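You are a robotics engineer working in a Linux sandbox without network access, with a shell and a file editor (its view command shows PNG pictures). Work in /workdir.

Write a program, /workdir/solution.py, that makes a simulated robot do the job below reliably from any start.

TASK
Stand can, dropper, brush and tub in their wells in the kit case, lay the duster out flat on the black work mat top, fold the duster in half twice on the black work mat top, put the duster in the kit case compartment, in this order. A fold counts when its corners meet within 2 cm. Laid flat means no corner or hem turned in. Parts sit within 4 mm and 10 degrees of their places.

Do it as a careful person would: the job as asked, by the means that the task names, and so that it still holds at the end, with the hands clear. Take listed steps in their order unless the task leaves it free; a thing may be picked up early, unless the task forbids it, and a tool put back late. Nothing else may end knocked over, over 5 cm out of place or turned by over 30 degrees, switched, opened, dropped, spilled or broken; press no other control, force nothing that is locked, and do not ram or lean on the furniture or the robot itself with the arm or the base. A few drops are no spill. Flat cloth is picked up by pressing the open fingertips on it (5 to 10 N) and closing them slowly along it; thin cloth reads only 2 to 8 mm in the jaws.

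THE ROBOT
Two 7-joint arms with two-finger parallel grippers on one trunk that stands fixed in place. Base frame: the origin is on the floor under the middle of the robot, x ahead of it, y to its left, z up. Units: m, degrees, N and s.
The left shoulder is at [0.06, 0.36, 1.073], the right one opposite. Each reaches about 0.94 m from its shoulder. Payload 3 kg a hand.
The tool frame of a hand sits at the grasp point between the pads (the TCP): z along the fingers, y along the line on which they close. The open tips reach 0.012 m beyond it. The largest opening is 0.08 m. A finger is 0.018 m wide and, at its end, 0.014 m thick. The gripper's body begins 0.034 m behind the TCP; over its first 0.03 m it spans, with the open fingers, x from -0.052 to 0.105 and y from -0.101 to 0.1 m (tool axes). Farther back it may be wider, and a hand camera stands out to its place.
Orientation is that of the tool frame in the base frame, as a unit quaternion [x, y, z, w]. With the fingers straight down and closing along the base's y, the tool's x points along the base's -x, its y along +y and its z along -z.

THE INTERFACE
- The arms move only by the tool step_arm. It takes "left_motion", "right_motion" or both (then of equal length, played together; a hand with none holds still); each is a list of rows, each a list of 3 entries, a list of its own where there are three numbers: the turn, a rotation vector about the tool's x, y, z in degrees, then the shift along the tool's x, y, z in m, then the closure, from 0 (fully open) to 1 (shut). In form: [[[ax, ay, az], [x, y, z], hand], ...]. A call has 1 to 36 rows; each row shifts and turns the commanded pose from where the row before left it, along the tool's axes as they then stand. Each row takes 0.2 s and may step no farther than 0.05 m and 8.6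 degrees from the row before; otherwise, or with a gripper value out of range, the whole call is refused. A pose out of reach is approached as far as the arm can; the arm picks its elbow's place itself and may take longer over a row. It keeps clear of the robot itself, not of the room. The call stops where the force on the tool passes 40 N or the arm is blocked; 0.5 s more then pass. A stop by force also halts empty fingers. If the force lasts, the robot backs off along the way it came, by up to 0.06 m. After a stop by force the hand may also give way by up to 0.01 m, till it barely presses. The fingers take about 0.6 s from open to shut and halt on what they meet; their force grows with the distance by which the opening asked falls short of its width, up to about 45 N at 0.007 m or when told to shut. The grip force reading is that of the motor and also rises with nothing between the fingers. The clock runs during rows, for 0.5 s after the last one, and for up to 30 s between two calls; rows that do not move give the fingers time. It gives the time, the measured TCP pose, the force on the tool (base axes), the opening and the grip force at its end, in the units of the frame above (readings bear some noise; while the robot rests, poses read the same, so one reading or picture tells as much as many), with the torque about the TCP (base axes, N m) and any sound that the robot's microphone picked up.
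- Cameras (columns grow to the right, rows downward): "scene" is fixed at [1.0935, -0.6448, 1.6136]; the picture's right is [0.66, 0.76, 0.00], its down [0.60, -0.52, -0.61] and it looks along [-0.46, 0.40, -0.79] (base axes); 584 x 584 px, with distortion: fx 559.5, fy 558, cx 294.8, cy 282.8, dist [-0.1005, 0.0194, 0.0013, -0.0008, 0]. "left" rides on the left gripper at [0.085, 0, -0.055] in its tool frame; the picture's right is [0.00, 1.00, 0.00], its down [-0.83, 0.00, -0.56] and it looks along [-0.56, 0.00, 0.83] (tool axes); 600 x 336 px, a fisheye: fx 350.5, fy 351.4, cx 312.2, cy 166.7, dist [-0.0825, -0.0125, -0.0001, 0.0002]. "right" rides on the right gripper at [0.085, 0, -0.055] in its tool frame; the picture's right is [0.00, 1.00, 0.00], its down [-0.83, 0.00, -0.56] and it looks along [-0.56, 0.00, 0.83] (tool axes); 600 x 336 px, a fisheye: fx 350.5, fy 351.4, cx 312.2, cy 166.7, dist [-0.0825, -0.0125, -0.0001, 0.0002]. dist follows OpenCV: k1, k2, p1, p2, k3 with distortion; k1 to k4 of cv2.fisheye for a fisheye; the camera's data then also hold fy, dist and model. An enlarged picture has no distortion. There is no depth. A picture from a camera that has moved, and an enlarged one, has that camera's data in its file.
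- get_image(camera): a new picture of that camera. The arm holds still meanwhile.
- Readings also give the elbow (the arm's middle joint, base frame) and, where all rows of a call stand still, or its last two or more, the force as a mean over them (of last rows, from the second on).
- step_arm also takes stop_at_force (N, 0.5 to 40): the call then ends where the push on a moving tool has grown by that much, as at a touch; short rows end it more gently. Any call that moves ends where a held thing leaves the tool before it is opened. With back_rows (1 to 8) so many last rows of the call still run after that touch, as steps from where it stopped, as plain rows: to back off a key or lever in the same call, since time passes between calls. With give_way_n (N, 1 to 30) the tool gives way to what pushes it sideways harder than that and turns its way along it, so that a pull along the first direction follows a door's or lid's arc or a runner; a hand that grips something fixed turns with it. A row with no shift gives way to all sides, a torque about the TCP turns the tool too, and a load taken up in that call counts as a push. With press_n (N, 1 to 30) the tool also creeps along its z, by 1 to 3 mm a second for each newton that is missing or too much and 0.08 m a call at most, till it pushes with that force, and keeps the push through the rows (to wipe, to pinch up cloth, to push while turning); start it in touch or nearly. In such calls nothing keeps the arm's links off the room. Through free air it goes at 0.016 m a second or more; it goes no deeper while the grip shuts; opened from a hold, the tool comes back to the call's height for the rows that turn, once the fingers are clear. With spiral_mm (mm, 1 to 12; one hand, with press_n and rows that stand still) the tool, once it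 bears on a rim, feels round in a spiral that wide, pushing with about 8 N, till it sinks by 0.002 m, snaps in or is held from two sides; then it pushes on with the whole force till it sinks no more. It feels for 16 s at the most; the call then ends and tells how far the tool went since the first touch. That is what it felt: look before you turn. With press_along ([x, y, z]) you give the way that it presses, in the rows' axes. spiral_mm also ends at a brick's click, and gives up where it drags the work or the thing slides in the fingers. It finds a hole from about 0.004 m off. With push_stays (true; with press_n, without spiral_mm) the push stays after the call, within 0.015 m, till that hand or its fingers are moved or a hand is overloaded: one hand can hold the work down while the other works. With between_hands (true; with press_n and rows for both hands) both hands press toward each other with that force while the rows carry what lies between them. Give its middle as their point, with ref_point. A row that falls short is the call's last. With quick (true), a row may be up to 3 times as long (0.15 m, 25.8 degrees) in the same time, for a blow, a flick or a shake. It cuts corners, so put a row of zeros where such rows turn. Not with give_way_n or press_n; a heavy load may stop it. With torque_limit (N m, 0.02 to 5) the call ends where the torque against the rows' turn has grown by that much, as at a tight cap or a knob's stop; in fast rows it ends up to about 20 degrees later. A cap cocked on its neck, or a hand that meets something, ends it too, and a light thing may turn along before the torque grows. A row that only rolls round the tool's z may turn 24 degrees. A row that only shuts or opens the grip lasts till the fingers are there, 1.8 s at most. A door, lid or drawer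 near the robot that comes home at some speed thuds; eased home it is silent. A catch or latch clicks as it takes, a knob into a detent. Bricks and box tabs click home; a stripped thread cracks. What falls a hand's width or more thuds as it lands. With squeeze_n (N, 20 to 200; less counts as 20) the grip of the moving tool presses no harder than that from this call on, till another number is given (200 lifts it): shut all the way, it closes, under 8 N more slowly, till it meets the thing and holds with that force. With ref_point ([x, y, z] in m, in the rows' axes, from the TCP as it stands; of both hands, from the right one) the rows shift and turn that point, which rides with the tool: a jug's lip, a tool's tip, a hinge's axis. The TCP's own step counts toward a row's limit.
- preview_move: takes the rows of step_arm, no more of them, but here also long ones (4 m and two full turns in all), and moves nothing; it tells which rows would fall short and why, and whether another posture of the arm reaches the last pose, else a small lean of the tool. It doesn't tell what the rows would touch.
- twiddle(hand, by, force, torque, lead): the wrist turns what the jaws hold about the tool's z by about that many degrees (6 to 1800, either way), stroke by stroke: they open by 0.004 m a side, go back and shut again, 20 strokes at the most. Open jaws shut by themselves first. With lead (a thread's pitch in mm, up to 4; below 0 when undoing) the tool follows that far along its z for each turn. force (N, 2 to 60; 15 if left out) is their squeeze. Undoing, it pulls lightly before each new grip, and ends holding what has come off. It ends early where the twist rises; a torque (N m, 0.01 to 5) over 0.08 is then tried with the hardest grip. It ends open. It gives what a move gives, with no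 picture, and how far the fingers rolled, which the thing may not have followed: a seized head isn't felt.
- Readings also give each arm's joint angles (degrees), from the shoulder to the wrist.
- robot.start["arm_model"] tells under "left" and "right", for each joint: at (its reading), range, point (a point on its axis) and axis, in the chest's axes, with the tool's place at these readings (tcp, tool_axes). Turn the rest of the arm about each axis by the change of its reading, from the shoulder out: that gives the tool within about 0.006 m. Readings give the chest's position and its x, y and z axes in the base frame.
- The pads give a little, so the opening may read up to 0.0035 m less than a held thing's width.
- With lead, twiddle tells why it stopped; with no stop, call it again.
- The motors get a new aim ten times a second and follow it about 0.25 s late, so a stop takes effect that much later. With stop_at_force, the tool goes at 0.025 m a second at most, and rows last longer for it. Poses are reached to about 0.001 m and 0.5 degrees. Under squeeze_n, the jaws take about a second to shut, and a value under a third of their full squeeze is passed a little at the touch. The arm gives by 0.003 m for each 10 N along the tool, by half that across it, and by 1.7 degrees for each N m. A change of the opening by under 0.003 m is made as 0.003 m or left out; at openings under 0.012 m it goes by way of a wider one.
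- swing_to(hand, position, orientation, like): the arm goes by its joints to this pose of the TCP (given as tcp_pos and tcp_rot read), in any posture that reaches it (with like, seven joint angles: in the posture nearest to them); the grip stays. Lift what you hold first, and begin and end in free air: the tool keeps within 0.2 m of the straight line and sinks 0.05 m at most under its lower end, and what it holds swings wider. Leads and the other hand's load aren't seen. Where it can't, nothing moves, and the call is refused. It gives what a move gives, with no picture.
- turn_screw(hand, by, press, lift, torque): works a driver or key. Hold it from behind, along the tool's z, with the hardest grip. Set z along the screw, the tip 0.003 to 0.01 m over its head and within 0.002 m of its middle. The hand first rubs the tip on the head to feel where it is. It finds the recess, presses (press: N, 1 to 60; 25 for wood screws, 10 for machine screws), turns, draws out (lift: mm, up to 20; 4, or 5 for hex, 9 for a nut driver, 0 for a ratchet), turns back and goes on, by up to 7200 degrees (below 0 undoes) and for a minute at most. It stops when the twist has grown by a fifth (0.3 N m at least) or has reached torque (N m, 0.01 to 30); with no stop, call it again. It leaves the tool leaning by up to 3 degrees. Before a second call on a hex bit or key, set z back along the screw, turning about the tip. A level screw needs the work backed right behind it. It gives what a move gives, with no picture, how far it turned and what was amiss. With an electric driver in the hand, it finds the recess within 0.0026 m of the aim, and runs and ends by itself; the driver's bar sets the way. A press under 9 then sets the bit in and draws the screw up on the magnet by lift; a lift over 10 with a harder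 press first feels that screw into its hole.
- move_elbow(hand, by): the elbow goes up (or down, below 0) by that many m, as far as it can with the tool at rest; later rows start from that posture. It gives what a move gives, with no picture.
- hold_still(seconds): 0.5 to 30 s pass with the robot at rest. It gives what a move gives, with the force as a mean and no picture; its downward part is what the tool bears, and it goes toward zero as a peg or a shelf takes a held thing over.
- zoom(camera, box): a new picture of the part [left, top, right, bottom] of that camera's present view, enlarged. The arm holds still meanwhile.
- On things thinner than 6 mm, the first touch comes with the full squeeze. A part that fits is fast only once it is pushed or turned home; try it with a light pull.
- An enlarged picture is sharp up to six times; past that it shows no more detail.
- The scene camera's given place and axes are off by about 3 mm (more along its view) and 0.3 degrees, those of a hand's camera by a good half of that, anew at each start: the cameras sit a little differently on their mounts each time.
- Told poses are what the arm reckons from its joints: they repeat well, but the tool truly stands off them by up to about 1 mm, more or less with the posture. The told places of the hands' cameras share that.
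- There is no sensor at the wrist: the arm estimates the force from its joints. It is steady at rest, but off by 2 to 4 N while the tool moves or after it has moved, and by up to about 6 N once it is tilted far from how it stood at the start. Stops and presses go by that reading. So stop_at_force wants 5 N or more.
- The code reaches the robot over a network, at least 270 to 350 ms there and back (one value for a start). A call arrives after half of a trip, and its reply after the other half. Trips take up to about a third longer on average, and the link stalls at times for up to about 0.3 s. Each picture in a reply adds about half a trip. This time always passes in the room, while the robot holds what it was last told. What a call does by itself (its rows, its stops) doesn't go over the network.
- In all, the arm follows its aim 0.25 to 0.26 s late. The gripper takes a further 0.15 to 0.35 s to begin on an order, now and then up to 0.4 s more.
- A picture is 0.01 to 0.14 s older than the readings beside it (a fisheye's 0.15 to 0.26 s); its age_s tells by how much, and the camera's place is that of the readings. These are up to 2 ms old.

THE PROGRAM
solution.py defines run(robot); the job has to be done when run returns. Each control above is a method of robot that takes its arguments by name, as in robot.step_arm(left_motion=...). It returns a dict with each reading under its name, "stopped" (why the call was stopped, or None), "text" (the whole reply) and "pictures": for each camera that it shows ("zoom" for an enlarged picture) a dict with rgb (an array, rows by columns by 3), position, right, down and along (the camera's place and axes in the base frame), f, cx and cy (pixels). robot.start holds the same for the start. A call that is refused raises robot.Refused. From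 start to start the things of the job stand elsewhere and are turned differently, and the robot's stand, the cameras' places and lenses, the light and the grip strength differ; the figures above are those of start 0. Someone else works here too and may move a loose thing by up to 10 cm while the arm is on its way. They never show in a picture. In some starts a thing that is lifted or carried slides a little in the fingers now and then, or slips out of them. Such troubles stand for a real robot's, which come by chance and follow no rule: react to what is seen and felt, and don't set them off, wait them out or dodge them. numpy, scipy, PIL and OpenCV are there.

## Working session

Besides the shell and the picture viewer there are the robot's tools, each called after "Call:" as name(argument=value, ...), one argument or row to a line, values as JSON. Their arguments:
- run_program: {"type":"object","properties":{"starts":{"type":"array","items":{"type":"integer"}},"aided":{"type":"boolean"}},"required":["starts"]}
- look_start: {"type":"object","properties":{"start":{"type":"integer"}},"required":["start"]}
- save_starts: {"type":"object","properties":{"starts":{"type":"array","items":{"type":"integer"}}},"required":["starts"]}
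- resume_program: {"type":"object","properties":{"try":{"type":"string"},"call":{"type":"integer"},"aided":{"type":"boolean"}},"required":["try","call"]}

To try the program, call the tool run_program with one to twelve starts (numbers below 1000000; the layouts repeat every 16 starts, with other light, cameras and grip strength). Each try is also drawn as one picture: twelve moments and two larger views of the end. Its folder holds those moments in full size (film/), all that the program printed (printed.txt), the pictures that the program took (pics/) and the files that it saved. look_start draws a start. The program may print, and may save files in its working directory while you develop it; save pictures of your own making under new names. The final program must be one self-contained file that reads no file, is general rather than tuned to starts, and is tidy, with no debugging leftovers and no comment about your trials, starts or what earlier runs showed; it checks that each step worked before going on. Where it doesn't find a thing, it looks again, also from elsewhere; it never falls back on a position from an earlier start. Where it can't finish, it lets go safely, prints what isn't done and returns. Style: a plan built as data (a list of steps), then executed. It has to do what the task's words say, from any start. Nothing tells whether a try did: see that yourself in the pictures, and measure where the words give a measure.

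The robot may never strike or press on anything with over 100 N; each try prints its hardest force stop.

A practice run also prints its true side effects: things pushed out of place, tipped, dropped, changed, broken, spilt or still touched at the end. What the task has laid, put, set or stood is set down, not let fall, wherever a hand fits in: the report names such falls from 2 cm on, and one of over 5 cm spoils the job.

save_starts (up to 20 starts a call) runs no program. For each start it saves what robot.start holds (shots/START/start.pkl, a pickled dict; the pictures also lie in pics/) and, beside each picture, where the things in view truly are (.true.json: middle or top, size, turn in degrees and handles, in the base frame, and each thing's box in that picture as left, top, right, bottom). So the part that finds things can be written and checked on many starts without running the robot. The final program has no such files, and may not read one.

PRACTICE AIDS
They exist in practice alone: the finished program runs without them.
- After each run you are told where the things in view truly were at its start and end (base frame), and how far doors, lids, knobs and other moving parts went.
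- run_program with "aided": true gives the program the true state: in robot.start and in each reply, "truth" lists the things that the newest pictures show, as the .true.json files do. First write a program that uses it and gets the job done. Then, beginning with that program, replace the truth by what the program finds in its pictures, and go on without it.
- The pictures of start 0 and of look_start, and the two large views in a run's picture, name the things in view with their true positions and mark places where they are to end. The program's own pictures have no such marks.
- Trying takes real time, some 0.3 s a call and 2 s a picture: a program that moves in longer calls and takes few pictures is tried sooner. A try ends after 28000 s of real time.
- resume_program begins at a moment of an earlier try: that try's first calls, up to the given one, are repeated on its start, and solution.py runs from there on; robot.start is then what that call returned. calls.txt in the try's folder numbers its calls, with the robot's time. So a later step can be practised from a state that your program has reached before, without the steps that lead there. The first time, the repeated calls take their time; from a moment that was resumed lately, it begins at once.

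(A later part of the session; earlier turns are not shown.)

```bash
cd /workdir && cat src/40_parts.py
```

```text
# ---------------------------------------------------------------- the bench

TRAVEL_Z = 0.93         # an empty hand passes over everything on the bench at this height
PARKED = {"left": Pose(np.array([0.45, 0.48, 1.05]), -45.0, opening=FULL_OPENING),
          "right": Pose(np.array([0.50, -0.45, 1.02]), 0.0, opening=FULL_OPENING)}


class Bench:
    """The robot at its bench, and where the case and the mat are."""

    def __init__(self, robot):
        self.arms = Arms(robot)
        self.eyes = Eyes(robot, self.arms)
        self.case = self.mat = None

    def way_to(self, hand, pose):
        """The way of an empty hand to a pose, over everything."""
        return [end.raised_to(TRAVEL_Z) for end in (self.arms.pose[hand], pose) if end.at[2] < TRAVEL_Z] + [pose]

    def travel(self, hand, pose):
        self.arms.move({hand: self.way_to(hand, pose)}, step=0.048)

    def overviews(self):
        """Pictures of the whole bench, from one place after another."""
        yield View(self.eyes.first["scene"])
        for hand in SHOULDERS:
            self.travel(hand, PARKED[hand].shifted([-0.15, 0, 0]))
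        yield self.eyes.look("scene")
        for y in (-0.5, -0.15):
            self.travel("right", looking_at([0.75, y, TABLE_Z], 0.5, 0))
            yield self.eyes.look("right")

    def get_bearings(self):
        """Find the mat and the case, and seat the right hand's camera by the wells."""
        self.case = self.mat = None
        for view in self.overviews():
            self.case, self.mat = self.case or find_case(view), self.mat or find_mat(view)
            if self.case and self.mat:
                break
        else:
            raise Trouble("the mat or the case is not to be seen")
        self.travel("left", PARKED["left"])
        views = []
        for yaw, tilt, distance in ((90, 20, 0.28), (0, 0, 0.30), (0, 15, 0.22), (-90, 20, 0.26)):
            middle = self.case.to_base(0, 0, CASE_BLOCK_Z)
            self.travel("right", looking_at(middle, distance, yaw, (tilt, 0)))
            views.append(self.eyes.zoom("right", middle, 0.11 if views else 0.13))
            if len(views) == 1:
                self.case = find_case(views[0]) or self.case
        self.case, mount, on_rim = fit_wells(views, self.case)
        if on_rim < 0.6:
            raise Trouble("the wells are not where they seemed to be")
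        self.eyes.mount["right"] = mount

    def look_at_case(self):
        """Find the case anew from above; returns the picture."""
        for distance, radius in ((0.45, 0.2), (0.6, 0.3)):
            middle = self.case.to_base(*np.mean(CASE_OUTLINE, 0), CASE_RIM_Z)
            self.travel("right", looking_at(middle, distance, 0))
            view = self.eyes.zoom("right", middle, radius)
            case = follow_case(view, self.case)
            if case:
                self.case = case
                return view
        raise Trouble("the case is not to be seen")

    def ground(self, around, reach):
        """Points of whatever a thing may rest on near a place."""
        points = grid(np.subtract(around[:2], reach), np.add(around[:2], reach), 0.0015, TABLE_Z).reshape(-1, 3)
        points[np.abs(self.mat.from_base(points)).max(1) < MAT_SIDE / 2, 2] = MAT_Z
        for box, z in ((CASE_OUTLINE, CASE_FLOOR_Z), (CASE_BLOCK, CASE_BLOCK_Z)):
            points[within(self.case.from_base(points), box), 2] = z
        return points


# ---------------------------------------------------------------- standing the parts in their wells

LOOK_Z = 0.862          # no point of a hand is lower than this while it looks at a part
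WELL_DEPTH = CASE_BLOCK_Z - CASE_FLOOR_Z
LOOKOUTS = ((-0.05, 0.16, -90, 12), (-0.05, 0.16, 90, 12), (-0.05, 0.0, 0, 10), (-0.05, 0.42, 0, 10),
            (0.15, 0.1, 0, 25), (-0.05, -0.2, 0, 10))       # x and y in the case's frame, the hand's yaw and tilt
TAPS = [radius * heading(a) for radius, step in ((0, 360), (0.0015, 60), (0.003, 40)) for a in range(0, 360, step)]


def grip_point(part, foot, axis):
    """Where the jaws take a part: by its top, but with the fingertips clear of the table."""
    point = foot + axis * part.grip_height
    return np.r_[point[:2], max(point[2], MAT_Z + 0.017)]


def grips(part, foot, axis, tilt, opening):
    """The poses that hold a part, the fingers tilted that much against its axis."""
    toward = np.degrees(np.arctan2(axis[1], axis[0]))
    for azimuth in range(-100, 131, 10) if stands(axis) else [a for a in (toward, toward + 360) if -150 < a < 215]:
        pose = Pose(grip_point(part, foot, axis), azimuth, tilt * heading(azimuth)[:2], opening)
        yield pose if stands(axis) else pose.tipped(UP, axis)


def backed_off(pose):
    """The pose drawn back along the fingers till the whole hand is above the tallest part."""
    lowest = clearance(pose, np.zeros((0, 3))) + MAT_Z
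    return pose.shifted(pose.pointing * max(LOOK_Z - lowest, 0.045) / pose.pointing[2])


def rate_grip(pose, obstacles):
    """How good a grip pose is: room around the hand on its way in counts most."""
    if pose.pointing[2] > -0.5 or min(reach_left("right", end) for end in (pose, backed_off(pose))) < 0:
        return -1.0
    room = min(clearance(pose.toward(backed_off(pose), share), obstacles) for share in (0, 0.3, 0.6))
    return min(room, 0.012) + 0.1 * min(reach_left("right", pose), 0.02) - 0.00001 * abs(pose.yaw - 15)


class Parts:
    """Finds the parts and stands them in their wells with the right hand."""

    def __init__(self, bench):
        self.bench, self.arms, self.eyes = bench, bench.arms, bench.eyes
        self.spots = {}         # foot and axis of each part
        self.seated = []
        self.unsure = set()     # parts that may have fallen over
        self.hold = None        # foot and axis, in the tool frame, of the part in the hand

    def well(self, part):
        return self.bench.case.to_base(0, part.well_y, CASE_FLOOR_Z)

    def loose(self):
        return [part for part in PARTS if part not in self.seated]

    def obstacles(self, but):
        spots = {**self.spots, **{part: (self.well(part), UP) for part in self.seated}}
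        return np.concatenate([case_skin(self.bench.case)]
                              + [part_skin(part, *spot) for part, spot in spots.items() if part is not but])

    def note(self, view, parts, around, reach):
        """Note those of the parts that a picture shows near a place, and return them."""
        ground, found = self.bench.ground(around, reach), []
        for part in parts:
            known = self.spots.get(part)
            spot = (find_fallen_part if known is None and part in self.unsure else find_part)(view, part, ground)
            if spot:
                found.append(part)
                if known is None or np.linalg.norm(spot[0] - known[0]) > 0.008:
                    self.spots[part] = spot
        return found

    def survey(self, wanted):
        """Look from several sides till all loose parts are found, and farther off till the wanted one is."""
        self.spots = {}
        for k, (x, y, yaw, tilt) in enumerate(LOOKOUTS):
            middle = self.bench.case.to_base(x, y, TABLE_Z + 0.03)
            self.bench.travel("right", looking_at(middle, 0.42, yaw, tilt * heading(yaw)[:2]))
            for side in (-0.11, 0.11):
                missing = [part for part in self.loose() if part not in self.spots]
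                if not missing or k > 2 and wanted not in missing:
                    return
                self.note(self.eyes.zoom("right", middle + side * heading(yaw + 90), 0.19), missing, middle, 0.35)
            if len(self.spots) == len(self.loose()):
                return
        if wanted not in self.spots:
            self.unsure.add(wanted)
            raise Trouble(f"the {wanted.name} is not to be seen")

    def goals(self, part):
        """Where to take a part: to its well; else to the mat, standing or at least lying more handily."""
        rest = self.bench.mat.to_base(-0.02, -0.04, MAT_Z)
        return [(self.well(part), UP), (rest, UP), (rest + part.radius * UP, heading(130))]

    def plan_grip(self, part):
        """The pose that takes a part, the one that puts it down with that grip, and its foot and axis there; or None."""
        obstacles = self.obstacles(part)
        for goal in self.goals(part):
            options = []
            for tilt in (0, 10, 20, 25, 30, 38) if stands(goal[1]) else (90, 75):
                picks, places = (sorted(((rate_grip(pose, obstacles), pose) for pose in
                                         grips(part, *spot, tilt, part.grip_width + slack)), key=lambda rated: -rated[0])[:3]
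                                 for spot, slack in ((self.spots[part], 0.018), (goal, 0.008)))
                options += [(min(a, b) + 0.2 * (a + b) - 0.00004 * tilt, pick, place)
                            for a, pick in picks for b, place in places if a > 0.001 and b > 0.002]
            for _, pick, place in sorted(options, key=lambda option: -option[0])[:12]:
                way = [*self.bench.way_to("right", backed_off(pick)), pick, pick.shifted(0.07 * UP),
                       place.shifted(0.07 * UP), place, backed_off(place)]
                if self.arms.can_follow("right", way):
                    return pick, place, goal
        return None

    def roll_clear(self, part):
        """Roll a lying part, under the shut fingertips, toward the side where it has more room."""
        obstacles = self.obstacles(part)
        foot, axis = self.spots.pop(part)
        middle, across = foot + axis * part.height * 0.35, unit(np.cross(UP, axis))
        side = max((across, -across), key=lambda way: cKDTree(obstacles).query(middle + 0.035 * way)[0])

        def rating(pose):
            return min(rate_grip(pose.shifted(way * side), obstacles) for way in (0, 0.036))

        pose = max((Pose(middle + (part.radius + 0.012) * UP - 0.008 * side, yaw) for yaw in range(-130, 200, 10)), key=rating)
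        if rating(pose) < 0.003:
            raise Trouble(f"there is no room to roll the {part.name}")
        self.bench.travel("right", backed_off(pose))
        self.arms.move({"right": [pose.shifted(0.008 * UP)]}, step=0.005, stop_at_force=7)
        self.arms.play({"right": [pose.shifted(-0.004 * UP)]}, step=0.002, stop_at_force=5)
        self.arms.play({"right": [self.arms.pose["right"].shifted(0.036 * side)]}, step=0.003, press_n=5)

    def look_at_lying(self, part):
        """Measure a part that seems to lie from close by, and from another side."""
        foot, axis = self.spots.pop(part)
        middle = foot + axis * part.height / 2
        self.bench.travel("right", looking_at(middle, 0.3, 0 if abs(axis[0]) < 0.7 else 70))
        self.note(self.eyes.zoom("right", middle, 0.1), [part], middle, 0.1)

    def look_from_grip(self, part, pick):
        """Measure a standing part from before its grip; returns the grip, or None if things are not as planned."""
        self.bench.travel("right", backed_off(pick))
        before = dict(self.spots)
        if part in self.note(self.eyes.look("right"), list(before), pick.at, 0.16):
            foot, axis = self.spots[part]
            view = self.eyes.zoom("right", foot + axis * part.height / 2, 0.65 * part.height)
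            for shift, lean in ((0.01, 0.01), (0.003, 0.05)):
                foot, axis, quality = fit_part(view, part, foot, axis, (shift, shift, 0.0005), lean)
            if quality > 0.5:
                self.spots[part] = (foot, axis)
                pick = replace(pick, at=grip_point(part, foot, axis))
                undisturbed = all(self.spots[other] is spot for other, spot in before.items() if other is not part)
                roomy = undisturbed or rate_grip(pick, self.obstacles(part)) > 0.004
                return pick if roomy and np.linalg.norm(foot - before[part][0]) < 0.012 else None
            self.unsure.add(part)
        del self.spots[part]
        return None

    def line_up(self, part):
        """Find a part and bring the hand before it; returns what `plan_grip` does."""
        for _ in range(5):
            if part not in self.spots:
                self.survey(part)
            if not stands(self.spots[part][1]):
                self.look_at_lying(part)
            if part not in self.spots:
                continue
            plan = self.plan_grip(part)
            if stands(self.spots[part][1]):
                if plan is None:
                    del self.spots[part]
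                    raise Trouble(f"there is no room to take the {part.name}")
                pick = self.look_from_grip(part, plan[0])
                if pick:
                    return pick, *plan[1:]
            elif plan:
                self.bench.travel("right", backed_off(plan[0]))
                return plan
            else:
                self.roll_clear(part)
        raise Trouble(f"the {part.name} cannot be made out")

    def held(self, pose, hold):
        """Foot and axis, in the base frame, of a part that a hand at a pose holds."""
        return pose.at + pose.turn.apply(hold[0]), pose.turn.apply(hold[1])

    def measure_held(self, part, hold):
        """The foot and axis of the held part in the tool frame, starting from an earlier measure; None if unseen."""
        pose = self.arms.pose["right"]
        foot, axis = self.held(pose, hold)
        view = self.eyes.zoom("right", foot + axis * part.grip_height * 0.45, 0.6 * part.grip_height + 0.015)
        fits = [fit_part(view, part, foot - axis * sunk, axis, (0.004, 0.004, 0.006), 0.1, (0, part.grip_height - 0.012))
                for sunk in (0, 0.005, 0.01, -0.005)]
        foot, axis, quality = max(fits, key=lambda fit: fit[2])
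        return pose.turn.inv().apply([foot - pose.at, axis]) if quality > 0.5 else None

    def take(self, part, pick):
        """Grip a part. Returns by how much the camera misjudges its foot and axis in the jaws."""
        arms = self.arms
        foot, axis = self.spots.pop(part)
        self.unsure.add(part)
        arms.move({"right": [pick.toward(backed_off(pick), 0.75)]}, step=0.02)
        arms.move({"right": [pick]}, step=0.005, stop_at_force=7)
        arms.move({"right": [pick.opened(0)]})
        if abs(arms.width("right") - part.grip_width) > 0.007:
            raise Trouble(f"the {part.name} is not in the jaws")
        pose = arms.pose["right"]
        self.hold = pose.turn.inv().apply([foot - pose.at, axis])
        self.hold[0, 1] = -self.hold[1, 1] * part.grip_height       # the jaws centre it
        seen = self.measure_held(part, self.hold)
        return np.zeros((2, 3)) if seen is None else seen - self.hold

    def carry(self, part, goal):
        """Carry the part in the hand to a pose, no higher than needed: straight, or round the wells."""
        start, obstacles = self.arms.pose["right"], self.obstacles(part)
        nearest, aside = cKDTree(obstacles), -0.07 * heading(self.bench.case.yaw)

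        def clear(way):
            poses = [a.toward(b, share) for a, b in zip(way, way[1:]) for share in np.linspace(0, 1, 13)]
            skin = np.concatenate([part_skin(part, *self.held(pose, self.hold)) for pose in poses])
            return skin[:, 2].min() > MAT_Z + 0.012 and nearest.query(skin)[0].min() > 0.014 and all(
                clearance(pose, obstacles) > 0.012 for pose in poses)

        ways = ([pose.raised_to(z) for pose in (start, *via, goal)]
                for z in np.arange(max(start.at[2], goal.at[2]), 1.0, 0.01)
                for via in ([], [goal.shifted(aside)], [start.shifted(aside), goal.shifted(aside)]))
        way = next(filter(clear, ways), [start.raised_to(1.0), goal.raised_to(1.0)])
        self.arms.move({"right": [*way, goal]}, step=0.03)

    def seat(self, foot, axis):
        """The pose, turned as little as may be, that brings the held part to a foot and an axis."""
        pose = self.arms.pose["right"]
        pose = pose.tipped(pose.turn.apply(self.hold[1]), axis)
        return replace(pose, at=foot - pose.turn.apply(self.hold[0]))

    def refit_case(self, view):
        """Follow a small shift of the case by the rims of its empty wells; tells whether they were found."""
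        known = self.bench.case
        for shift, enough in [(np.zeros(3), 0.3)] + [(0.009 * heading(a), 0.55) for a in range(0, 360, 60)]:
            case, _, on_rim = fit_wells([view], replace(known, origin=known.origin + shift[:2]), self.loose(),
                                        self.eyes.mount["right"])
            if on_rim > enough and abs(case.yaw - known.yaw) < 4:
                self.bench.case = case
                return True
        return False

    def tap_into_well(self, seat):
        """Let the held part down to its seat; where it meets the rim, try again a little to the side."""
        arms = self.arms
        arms.move({"right": [seat.shifted((WELL_DEPTH + 0.02) * UP)]}, step=0.02)
        for offset in TAPS:
            aim, now = seat.shifted(offset), arms.pose["right"]
            over = aim.shifted((WELL_DEPTH + 0.006) * UP)
            arms.move({"right": [now.raised_to(max(over.at[2], now.at[2])), over]}, step=0.02)
            if not arms.play({"right": [aim.shifted((WELL_DEPTH - 0.009) * UP)]}, step=0.002, stop_at_force=7):
                arms.play({"right": [aim.shifted(-0.006 * UP)]}, step=0.003, stop_at_force=7)
            if arms.pose["right"].at[2] < seat.at[2] + 0.009:
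                return True
        arms.move({"right": [seat.shifted((WELL_DEPTH + 0.035) * UP)]})
        return False

    def lower_into_well(self, part, misjudged):
        """Line the held part up with its well by sight, and let it down till it stands on the well's floor."""
        seen = self.measure_held(part, self.hold + misjudged)
        if seen is not None and (np.linalg.norm(seen - misjudged - self.hold, axis=1) > (0.003, 0.04)).any():
            self.hold = seen - misjudged        # it has slid in the jaws
        view = self.eyes.look("right")
        in_sight = view.shows([self.well(other) + WELL_DEPTH * UP for other in self.loose() if other is not part] or
                              [self.well(part) + WELL_DEPTH * UP], border=25).mean()
        if not self.refit_case(view) and in_sight > 0.6:
            raise Trouble("the wells are not where they were")
        if not self.tap_into_well(self.seat(self.well(part), UP)):
            raise Trouble(f"the {part.name} does not go into its well")

    def set_down(self, part, place, goal):
        """Carry the held part to the mat and lower it there."""
        self.carry(part, place.shifted(0.02 * UP))
        self.arms.play({"right": [self.seat(*goal).shifted(rise * UP) for rise in (0.015, -0.008)]},
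                       step=0.002, stop_at_force=6)
        self.let_go()
        self.spots[part] = goal

    def let_go(self):
        self.hold = None
        opened = self.arms.pose["right"].opened(self.arms.width("right") + 0.01)
        self.arms.move({"right": [opened]})
        self.arms.play({"right": [backed_off(opened)]}, step=0.015)

    def check_wells(self):
        """Look at the row of wells and note which parts sit in theirs."""
        middle = self.bench.case.to_base(0, 0, CASE_BLOCK_Z + 0.03)
        self.bench.travel("right", looking_at(middle, 0.27, self.bench.case.yaw, (15, 0)))
        view = self.eyes.zoom("right", middle, 0.12)
        empty = [part for part in PARTS if not fills_well(view, part, self.well(part))]
        self.seated = [part for part in PARTS if part not in empty]
        if empty:
            self.refit_case(view)
        self.seated = [part for part in self.seated if sits_at(view, part, self.well(part))]

    def stand(self, part):
        """Take a part and stand it in its well, by way of the mat where no grip suits both ends."""
        for _ in range(4):
            pick, place, goal = self.line_up(part)
            misjudged = self.take(part, pick)
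            if np.allclose(goal[0], self.well(part)):
                self.carry(part, place.opened(0).shifted(0.06 * UP))
                self.lower_into_well(part, misjudged)
                self.let_go()
                self.check_wells()
                return
            self.set_down(part, place.opened(0), goal)

    def recover(self, part):
        """After a mishap: set down what the hand still holds, and find the case again."""
        self.arms.read(self.arms.robot.hold_still(seconds=1.0))
        pose = self.arms.pose["right"]
        if self.hold is not None and self.arms.width("right") > 0.005:
            axis, rest = self.held(pose, self.hold)[1], self.goals(part)[1][0]
            goal = (rest, UP) if axis[2] > 0.5 else (rest + part.radius * UP, unit(axis * [1, 1, 0]))
            self.set_down(part, self.seat(*goal), goal)
        else:
            self.let_go()
        self.bench.look_at_case()
        self.check_wells()
```

```bash
cd /workdir && cat dev/x_w2.py dev/xlib.py dev/devtools.py dev/x_parts.py dev/build.sh dev/lg.sh dev/t_rec.py dev/mock.py dev/mont.py
```

```text
import json
def rec(**k): log('REC', json.dumps(k, default=lambda v: np.round(v, 5).tolist()))
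def probe(b, D):
    H = D.hands; hang0, rel0 = H.hang, H.release; D.stage = ''; D.order = [0,1,2,3]
    def note(tag, cams):
        for c in cams: b.eyes.look(c)
        rec(stage=D.stage, tag=tag, C=dus(tag)[D.order], **{h: b.arms.pose[h].at for h in SHOULDERS}, w=[b.arms.width(h) for h in SHOULDERS], open=TRUTH['duster']['lies_open'])
    def hang(length):
        if D.stage == 'f2':
            s = H.middle(); H.carry([H.placed(s, s[2] + 0.04)]); note('lift', ('right',))
        z = hang0(length)
        if D.stage == 'f2': note('hang', ('right',))
        return z
    def release(*a, **k):
        if D.stage in ('f2', 'st'): note('laid', ('right',))
        return rel0(*a, **k)
    H.hang, H.release, D.note = hang, release, note
def chain(b, D, stow=True):
    o = find_duster(View(b.eyes.first['scene']), np.array([0.8,-0.2,0]), 0.7, 0.003)
    log('===== dish'); D.look(o.middle); dus('dish'); D.lift_from_dish(); D.lay_away()
    for k in range(4):
        log('===== pass 2'); D.look(); dus('away')
        try: D.lay_toward(); break
        except Trouble as e:
            log('TROUBLE', e); say(D, 'retry', str(e)[-40:])
            if max(b.arms.pose[h].at[2] for h in D.hands.held) > 0.8: raise
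            D.hands.smooth_out({'left': heading(180), 'right': heading(180)}); K['lap'] += 0.004
    def sides(C): return mm(np.linalg.norm((C-np.roll(C,-1,0))[:, :2],axis=1))
    o = D.look(); own = dus('flat'); C = by_place(own); D.order = order = [int(np.argmin(np.linalg.norm(own-c, axis=1))) for c in C]
    say(D, 'flat', sides(C), sides(o.corners()))
    D.pull_taut(); o = D.look(); C = dus('taut')[order]
    say(D, 'taut', round(o.share, 3), sides(C), mm(C[0][:2]-b.mat.origin), mm(C[2][:2]-b.mat.origin)); D.stage = 'f0'; rec(stage='f0', tag='done', C=C, Q=o.corners())
    u, v = -heading(FOLD_HEADING), heading(FOLD_HEADING-90)
    log('===== fold 1'); D.stage = 'f1'; D.fold_once(); o = D.look(); C = dus('fold1')[order]; F = np.array([u, v]).T; rec(stage='f1', tag='done', C=C, Q=o.corners(FOLD_HEADING+180))
    say(D, 'f1', mm((C[3]-C[0])@F), mm((C[2]-C[1])@F), round(o.share, 3))
    log('===== fold 2'); D.stage = 'f2'; D.fold_again(); o = D.look(); C = dus('fold2')[order]; rec(stage='f2', tag='done', C=C, Q=o.corners())
    say(D, 'f2', mm((C-C.mean(0))@F), maxd(C), round(o.share, 3))
    if not stow: return
    log('===== stow'); D.stage = 'st'; D.stow(); o = D.look(b.case.to_base(-0.1, 0, MAT_Z)); C = dus('end')[order]; F = np.array([heading(0), heading(90)]).T
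    say(D, 'end', mm((C-C.mean(0))@F), maxd(C), round(o.share, 3), TRUTH['duster']['top_z'])
def run(robot):
    b = Bench(Spy(robot)); D = Duster(b); watch(D); probe(b, D); fresh(b)
    try:
        K.update(f2=int(RNG.choice([7, 11])), sweep2=float(RNG.choice([0, 0.02])), **[dict(), dict(lean2=(25, 17), half=(0.058, 0.046))][RNG.integers(2)])
        print({k: K[k] for k in ('f2', 'sweep2', 'lean2')})
        b.travel('right', PARKED['right'])
        if 'MOCK' not in globals():
            # no case work here: draw the stack over the mat only
            def stow():
                rim = D.outline.rim; c = D.outline.corners(FOLD_HEADING-90); out = heading(bearing(c[0]-c[1])+90); m = D.outline.middle
                edge = m + out*((rim-m)@out)[np.abs(np.cross(rim-m, out)[:, 2]) < 0.012].max()
                D.hands.pinch({'right': nip('right', edge - out*(K['lap3']+K['g3']/2), bearing(out), -30, K['g3'], -K['lean3']*out[:2], TOUCH_Z+0.002)}, {'right': out})
                s = D.hands.middle(); D.hands.carry([D.hands.placed(s+0.02*out, 0.775), D.hands.placed(s+0.015*out+[-0.02,0,0], 0.80), D.hands.placed(s+0.03*out+[-0.04,0,0], 0.763)], step=0.014); D.hands.release(opening=0.022)
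            D.stow = stow; look = D.look; D.look = lambda around=None: look(around if D.stage != 'st' else None)
        chain(b, D)
    except Exception as e:
        log(traceback.format_exc()); say(D, 'FAIL', repr(e)[:150])
LAYOUT = {677:0,773:1,912:2,933:3,896:4,881:5,936:6,898:7,843:8,809:9,740:10,803:11,794:12,882:13,806:14,836:15}
def layout():
    x = round(TRUTH['spray can']['centre'][0]*1000)
    return LAYOUT[min(LAYOUT, key=lambda k: abs(k-x))]
def dus(tag=''):
    t = TRUTH['duster']; log('   DUSTER', tag, t['own_corners'], 'open', t['lies_open'], 'top', t['top_z'], {k: v for k, v in t.items() if k not in ('own_corners', 'lies_open', 'top_z', 'name', 'corners', 'centre')} or '')
    return np.array(t['own_corners'])
def snap(b, tag, cams=('left', 'right'), P=None, r=0.2):
    for c in cams:
        if c == 'scene': b.eyes.zoom('scene', np.r_[b.mat.origin, 0.76] if P is None else P, r)
        else: b.eyes.look(c)
    return dus(tag)
def P3(*v): return np.array(v, float)
def still(arms, poses, rows, **kw):
    """poses: {hand: [Pose...]} played one row each"""
    return arms.play(poses, step=0.05, **kw)
def pinch(arms, hands, force=7, shift=None):
    ways = {}
    n = max(int((arms.pose[h].opening - 0.008) / 0.0045) for h in hands)
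    for h in hands:
        p = arms.pose[h]; m = int((p.opening - 0.008) / 0.0045)
        ws = [p.opening]*(4 + n - m) + list(np.linspace(p.opening, 0.008, m + 1)[1:]) + [0, 0]
        ways[h] = [p.opened(w).shifted(np.zeros(3) if shift is None else shift[h] * (p.opening - w) / 2) for w in ws]
    return arms.play(ways, press_n=force)
def up(arms, z, **kw): arms.play({h: [p.raised_to(z)] for h, p in arms.pose.items()}, **kw)
def drag(b, C, D, z=0.7535):
    ways = {}
    for h, c, d, s in (('left', C[0], D[0], -1), ('right', C[1], D[1], 1)):
        p = Pose(np.r_[c[:2] + [0.006, s*0.012], z], s*90, (0,0), 0.0)
        ways[h] = [p.raised_to(0.80), p.raised_to(0.77), p.raised_to(0.76), p, p] + [p.shifted(np.r_[d[:2], 0]*k/5) for k in range(1, 6)] + [p.shifted(np.r_[d[:2], 0])]
    b.arms.play(ways)
    up(b.arms, 0.85)
def square(b, C, extra=0.003):
    mid = (C[2][1] + C[3][1]) / 2
    return [P3(min(C[3][0] - 0.266 - extra, C[0][0]), mid + 0.134, 0) - C[0], P3(min(C[2][0] - 0.266 - extra, C[1][0]), mid - 0.134, 0) - C[1]]
def corner_grips(C, d, gap, lap, lean=0, side=0.010):
    a = np.radians(d); G = {}
    for h, c, s in (('left', C[0], -1), ('right', C[1], 1)):
        inward = P3(np.cos(a), s*np.sin(a), 0)
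        sd = {0: P3(0, s*side, 0), 90: P3(side, 0, 0), 45: P3(0,0,0)}[d]
        G[h] = Pose(np.r_[c[:2], 0.7575] + sd + inward*(lap+gap/2), {0: s*90, 45: -s*45, 90: 0}[d], lean*inward[:2], gap)
    return G
def fresh(b):
    M = np.array(TRUTH['black work mat top']['top'][:2]); b.mat = Frame(M, 0); b.case = Frame(M + [0.069, -0.372], 0)
F0 = [559.5, 512.4, 515.4, 471.2, 498.4, 717.9, 553.0, 416.1, 553.6, 522.0, 675.0, 435.9, 475.6, 443.7, 708.1, 487.0]
def group(robot):
    return int(abs(robot.start['pictures']['scene']['f'] - F0[layout()]) > 0.01)
def dish_to_mat(b, near=0.07, away=False):
    arms = b.arms; C = np.array(TRUTH['duster']['own_corners']); M = TRUTH['black work mat top']['top']
    L = Pose(np.r_[C[0][:2] + [0.008, -0.018], 0.764], -90, (0, 12), 0.026)
    R = Pose(np.r_[C[1][:2] + [0.034, 0.016], 0.762], 90, (0, 12), 0.035)
    arms.move({'left': [L.raised_to(0.95)], 'right': [R.raised_to(0.95).shifted([0,-0.03,0])]}, step=0.048)
    b.eyes.look('left'); C = dus('dish')
    L = replace(L, at=np.r_[C[0][:2] + [0.008, -0.018], 0.764]); R = replace(R, at=np.r_[C[1][:2] + [0.035, 0.016], 0.762])
    arms.move({'left': [L.raised_to(0.88), L.raised_to(0.784)], 'right': [R.raised_to(0.88).shifted([0,-0.02,0]), R.raised_to(0.782)]})
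    arms.play({'left': [L], 'right': [R]}, step=0.01, stop_at_force=6)
    pinch(arms, ['left', 'right'])
    x0, yl = M[0]-0.168, M[1]+0.116; yr = yl-0.232
    def pair(x, z, pitch, w=0.0, dy=0): return Pose(P3(x0+x, yl+dy, z), -90, (pitch, 0), w), Pose(P3(x0+x, yr+dy, z), 90, (pitch, 0), w)
    def go(pairs, **kw): return arms.move({'left': [p[0] for p in pairs], 'right': [p[1] for p in pairs]}, **kw)
    l, r = arms.pose['left'], arms.pose['right']
    go([(l.shifted([0.01,0,0.06]), r.shifted([0.01,0,0.06]))], step=0.02)
    if away:
        go([(Pose(P3(0.62, l.at[1]-0.03, 1.02), -90), Pose(P3(0.62, l.at[1]-0.23, 1.02), 90)), pair(0.01, 1.03, 0)], step=0.035)
        go([pair(0.02,0.995,0), pair(0.11,0.91,10), pair(0.19,0.845,25), pair(0.25,0.795,30)], step=0.025)
        arms.play({h: [p.opened(0.04), p.opened(0.04), p.opened(0.04).shifted([0.0,0,0.08])] for h, p in arms.pose.items()})
        return top(b, 'released')
    go([(Pose(P3(0.62, l.at[1]-0.03, 1.0), -90), Pose(P3(0.62, l.at[1]-0.23, 1.0), 90)), pair(0.29, 1.03, 35)], step=0.035)
    go([pair(0.29,0.985,35), pair(0.21,0.90,20), pair(0.135,0.84,0), pair(near-0.005,0.79,-15)], step=0.025)
    go([pair(near-0.01,0.775,-15), pair(near,0.762,0)], step=0.01)
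    arms.play({h: [p.opened(0.03).shifted([-0.01,0,0])] for h, p in arms.pose.items()}, step=0.003)
    up(arms, 0.85)
    return snap(b, 'released', ('right',))

def parts(b):
    try:
        b.get_bearings()
        for p in PARTS:
            log('=====', p.name)
            b.stand_part(p)
    except Exception as e:
        log(traceback.format_exc()); print('FAIL', repr(e))
        raise
    log('===== cloth')
    b.travel('right', b.arms.pose['right'].raised_to(0.95))
def grab(b, G, inward, force=7):
    b.arms.play({h: [g.raised_to(max(0.84, b.arms.pose[h].at[2])), g.raised_to(0.80), g.raised_to(g.at[2] + 0.012), g] for h, g in G.items()})
    pinch(b.arms, list(G), force, inward)
    return {h: b.arms.pose[h] for h in G}
def near_corners(b, C, gap, lap):
    inward = {'left': heading(-45), 'right': heading(45)}
    G = {h: Pose(np.r_[c[:2], 0.7575] + inward[h]*(lap+gap/2), y, (0,0), gap) for h, c, y in (('left', C[0], -135), ('right', C[1], 135))}
    return grab(b, G, inward)
def release(b, outward, w, sweep):
    ways = {}
    for h, o in outward.items():
        p = b.arms.pose[h]
        ways[h] = [p.opened(w*k/4).shifted(o*w*k/8) for k in (1,2,3,4)]
        p = ways[h][-1]
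        ways[h] += [p] + [p.shifted(o*sweep*k/4) for k in (1,2,3,4)] + [p.shifted(o*sweep + UP*0.025), p.shifted(o*sweep + UP*0.1)]
    b.arms.play(ways)
FS = {4: 498.4, 8: 553.6, 20: 517.8, 24: 476.8, 36: 520.2, 40: 489.1, 52: 513.9, 56: 558.2}
def which(robot): return min(FS, key=lambda s: abs(FS[s] - robot.start['pictures']['scene']['f']))
def grab2(b, make, tries=3):
    """make(C, k) -> ({hand: pose}, {hand: inward}); retries the hands that come up empty"""
    arms = b.arms; todo = None
    for k in range(tries):
        G, inward = make(by_place(np.array(TRUTH['duster']['own_corners'])), k)
        todo = list(G) if todo is None else todo
        arms.play({h: [G[h].raised_to(max(0.80, min(0.93, arms.pose[h].at[2]))), G[h].raised_to(0.80), G[h].raised_to(G[h].at[2] + 0.012), G[h]] for h in todo})
        pinch(arms, todo, 7, inward)
        todo = [h for h in todo if arms.width(h) < 0.0008]
        if not todo: return {h: arms.pose[h] for h in G}
        print('empty', todo, k)
        arms.play({h: [arms.pose[h].raised_to(0.80)] for h in todo}); snap(b, 'empty', todo)
    raise Trouble('pinch')

def top(b, tag, P=None):
    P = np.r_[b.mat.origin, MAT_Z] if P is None else P
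    arms = b.arms; R = looking_at(P - [0.04,0,0], 0.5, 0)
    arms.play({'left': [arms.pose['left'].raised_to(max(0.9, arms.pose['left'].at[2])), Pose(P3(0.55, 0.2, 0.98), -90, opening=0.03)], 'right': [arms.pose['right'].raised_to(max(0.9, arms.pose['right'].at[2])), R]}, step=0.048)
    b.eyes.zoom('right', P, 0.2)
    C = dus(tag); log('   sides', np.linalg.norm(C - np.roll(C, -1, 0), axis=1))
    return C
def by_place(C):
    """corners ordered near-left, near-right, far-right, far-left"""
    return np.array([C[np.argmax(C[:, :2] @ d)] for d in ((-1,1), (-1,-1), (1,-1), (1,1))])
def reachable(hand, pose, margin=0.012):
    """lean the fingers away from the shoulder, about their tips, till the pose is in reach"""
    tip = pose.at + 0.012*pose.pointing; away = unit((tip - SHOULDERS[hand])[:2])
    for extra in range(0, 80, 2):
        p = replace(pose, lean=np.add(pose.lean, extra*away)); p = replace(p, at=tip - 0.012*p.pointing)
        if reach_left(hand, p) >= margin: break
    return p

def wg(b, hs): return '/'.join(f"{b.arms.width(h)*1e3:.1f}@{b.arms.reply[h+'_gripper_force']:.0f}" for h in hs)
def watch(D):
    H = D.hands; pinch0 = H.pinch; D.notes = []
    def pinch(nips, *a, **k):
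        try: pinch0(nips, *a, **k)
        finally: D.notes.append(wg(D.bench, nips))
    H.pinch = pinch
def say(D, *a): print(*a, *D.notes); D.notes.clear()
def mm(v): return str((np.array(v)*1000).round().astype(int).tolist()).replace(' ', '')
def maxd(C): return round(max(np.linalg.norm(p-q) for p in C for q in C)*1000)
import os
RNG = np.random.default_rng(int.from_bytes(os.urandom(4), 'little'))


# ======== dev only
import time, traceback, pickle
_LOG = open('log.txt', 'w')
np.set_printoptions(precision=4, suppress=True, linewidth=200)
def log(*a):
    print(*[round(x, 4) if isinstance(x, float) else x for x in a], file=_LOG, flush=True)
TRUTH = {}
_NAMES = {'can': 'spray can', 'dropper': 'oil dropper', 'brush': 'dusting brush', 'tub': 'swab tub'}
class Spy:
    def __init__(s, robot):
        s._r = robot; s.start = dict(robot.start); s.Refused = robot.Refused; s.n = 0; s.t0 = time.time()
        if not s.start.get('pictures') or len(s.start['pictures']) < 3:
            s.start['pictures'] = {}
            for c in ('scene', 'left', 'right'):
                r = robot.get_image(camera=c); s._t(r); s.start['pictures'][c] = r['pictures'][c]
        s._t(robot.start)
    def _t(s, r):
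        for t in r.get('truth', []) or []: TRUTH[t['name']] = t
    def __getattr__(s, name):
        f = getattr(s._r, name)
        def g(**kw):
            r = f(**kw); s.n += 1; s._t(r)
            o = ','.join(f"{k[0]}{len(v)}" if k.endswith('motion') else f'{k}={v}' for k, v in kw.items())
            if name == 'step_arm':
                log(f"#{s.n} t={r['clock']} real={time.time()-s.t0:.0f}", o, 'STOP ' + str(r['stopped']).replace('the force on the tool changed by as much as was asked; the commanded pose now lies on the row\'s line, as far along as the tool got', 'touch').replace('stopped in ', '') if r['stopped'] else '', r.get('sound', ''),
                    *[f"| {h[0]} {r[h+'_tcp_pos']} F{r[h+'_wrist_force']} w{r[h+'_width']} g{r[h+'_gripper_force']}" for h in ('left', 'right') if h + '_motion' in kw])
                extra = {k: v for k, v in r.items() if k not in s._r.start and k not in ('truth', 'pictures', 'arm_model') and 'joints allow' not in k and 'stopped in' not in k and 'mean force' not in k}
                if extra: log('    extra', extra)
            else:
                log(f"#{s.n}", name, o, *[v for k, v in r.items() if 'fall short' in k])
            return r
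        return g
def _wrap(name, show):
    f = globals()[name]
    def g(*a, **k):
        r = f(*a, **k)
        try: log('   ', name, *show(r, *a, **k))
        except Exception as e: log('   ', name, 'logfail', e)
        return r
    globals()[name] = g
def _vs(part, foot, axis):
    t = TRUTH.get(_NAMES[part.name])
    return '' if t is None else f"err {((foot + axis * part.height / 2 - t['centre']) * 1e3).round(1)} tilt {t.get('tilt')}"
_wrap('fit_part', lambda r, v, p, *a, **k: (p.name, r[0], np.degrees(r[1][:2]).round(1), round(r[2], 2), _vs(p, r[0], r[1])))
_wrap('find_part', lambda r, v, p, *a, **k: (p.name, *(r or ())))
_wrap('fills_well', lambda r, v, p, *a, **k: (p.name, r))
_wrap('sits_at', lambda r, v, p, *a, **k: (p.name, r))
_wrap('follow_case', lambda r, *a, **k: (r,))
_wrap('fit_wells', lambda r, *a, **k: (r[0].origin, round(r[0].yaw, 2), round(r[2], 2)))
_wrap('find_case', lambda r, *a, **k: (r,))
_wrap('find_mat', lambda r, *a, **k: (r,))
_fw = fit_wells
def fit_wells(*a, **k):
    r = _fw(*a, **k)
    if len(a[0]) > 1: log('mount', list(map(float, r[1].round(6))))
    return r
def do_parts(b, drop=None):
    P = Parts(b); b.get_bearings()
    if drop:
        carry = P.carry
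        def bad(part, goal):
            if part.name in drop:
                share = drop.pop(part.name); s = b.arms.pose['right']
                b.arms.move({'right': [s.shifted(0.07*UP), s.shifted(0.07*UP).toward(goal, share)]})
                b.arms.play({'right': [b.arms.pose['right'].opened(0.08)]}); b.arms.move({'right': [b.arms.pose['right'].shifted(0.05*UP)]}); b.arms.move({'right': [b.arms.pose['right'].opened(0)]})
                raise Trouble('dropped on purpose')
            carry(part, goal)
        P.carry = bad
    bad_ = False
    for k in range(9):
        if not P.loose(): break
        p = P.loose()[0]
        log('=====', p.name, k)
        try:
            if bad_: P.recover(p)
            bad_ = True
            if P.loose():
                p = P.loose()[0]; n = len(P.seated); P.stand(p)
                bad_ = len(P.seated) <= n
                if bad_: print('not seated', p.name)
        except Trouble as e:
            log('TROUBLE', e); print('trouble', p.name, str(e)[-90:].replace('; the commanded pose is now the measured one', ''))
    else: raise Trouble('gave up')
    print('parts ok')
    return P
#!/bin/bash
# build.sh experiment.py
cd /workdir; cat src/[0-8]*.py dev/devtools.py "$@" > solution.py; python3 -m py_compile solution.py && rm -rf __pycache__
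#!/bin/bash
# lg.sh run from-pattern [n]
sed -n "/$2/,\$p" /workdir/runs/$1/log.txt | grep -E '^#|DUSTER|=====|TROUBLE|extra' | grep -v ' zoom \|get_image' | sed 's/real=[0-9]* //; s/,press_along=\[[^]]*\]//; s/; the commanded pose is now the measured one//; s/0\.\([0-9]\)/.\1/g; s/, /,/g' | cut -c1-${W:-200} | head -n ${3:-100}
import json, glob, numpy as np, sys
def h(a): return np.array([np.cos(np.radians(a)), np.sin(np.radians(a)), 0])
def mm(v): return str((np.array(v)*1000).round().astype(int).tolist()).replace(' ', '')
H=float(sys.argv[3]) if len(sys.argv)>3 else 160
F=np.array([-h(H),h(H-90),[0,0,1]]).T
for f in sorted(glob.glob(f'/workdir/runs/{sys.argv[1]}_*/log.txt')):
    print(f.split('/')[-2])
    for l in open(f):
        if l.startswith('REC'):
            r=json.loads(l[4:])
            if r['stage'] not in sys.argv[2].split(','): continue
            C=np.array(r['C'])
            if 'right' in r: o=np.array(r['right']); o[2]=0.743; print(' ',r['stage'],r['tag'],mm((C-o)@F),'left',mm((r['left']-o)@F),np.round(np.array(r['w'])*1e3,1))
            else: print(' ',r['stage'],r['tag'],mm((C-C.mean(0))@F))
"""crude mock: no physics; catches coding slips. usage: mock.py START [func]"""
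import sys, pickle, json, numpy as np, os
from scipy.spatial.transform import Rotation as Rot
os.chdir('/tmp')
s = sys.argv[1]; MOCK = True
class Robot:
    class Refused(Exception): pass
    def __init__(r):
        r.start = pickle.load(open(f'/workdir/shots/{s}/start.pkl','rb'))
        r.start['truth'] = json.load(open(f'/workdir/shots/{s}/pics/000_scene.true.json'))['things']
        r.now = {k: v for k, v in r.start.items() if k != 'pictures'}
    def step_arm(r, **kw):
        for h in ('left', 'right'):
            rows = kw.get(h + '_motion')
            if rows is None: continue
            assert 1 <= len(rows) <= 36
            p, R = np.array(r.now[h+'_tcp_pos']), Rot.from_quat(r.now[h+'_tcp_rot'])
            for a, d, c in rows:
                assert np.linalg.norm(a) <= 8.6 and np.linalg.norm(d) <= 0.05 and 0 <= c <= 1, (a, d, c)
                p = p + R.apply(d); R = R * Rot.from_rotvec(a, degrees=True)
            r.now.update({h+'_tcp_pos': p.round(4).tolist(), h+'_tcp_rot': R.as_quat().tolist(), h+'_width': max(0.003, 0.08*(1-c))})
        return dict(r.now)
    def hold_still(r, **kw): return dict(r.now)
    def preview_move(r, **kw): return {}
    def get_image(r, camera): return {'pictures': {camera: r.start['pictures'][camera]}}
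    def zoom(r, camera, box): return {'pictures': {'zoom': r.start['pictures'][camera]}}
exec(compile(open('/workdir/solution.py').read(), 'solution.py', 'exec'))
def find_duster(view, around, reach, step=0.001):
    C = np.array([[-1,1],[-1,-1],[1,-1],[1,1],[-1,1]])*0.132 + around[:2]
    return Outline(np.concatenate([np.linspace([*a, CLOTH_Z], [*b, CLOTH_Z], 264, endpoint=False) for a, b in zip(C, C[1:])]))
run(Robot())
import sys
from PIL import Image, ImageDraw
import os
out, cols, size = sys.argv[1], int(sys.argv[2]), int(sys.argv[3])
fs = sys.argv[4:]
ims=[Image.open(f).convert('RGB') for f in fs]
ims=[i.resize((size, int(size*i.height/i.width)), Image.LANCZOS) for i in ims]
h=max(i.height for i in ims)
m=Image.new('RGB',(cols*size,h*((len(ims)+cols-1)//cols)))
for k,i in enumerate(ims):
    ImageDraw.Draw(i).text((3,3),os.path.basename(fs[k])[:-4],fill=(255,0,255))
    m.paste(i,((k%cols)*size,(k//cols)*h))
m.save(out)
```

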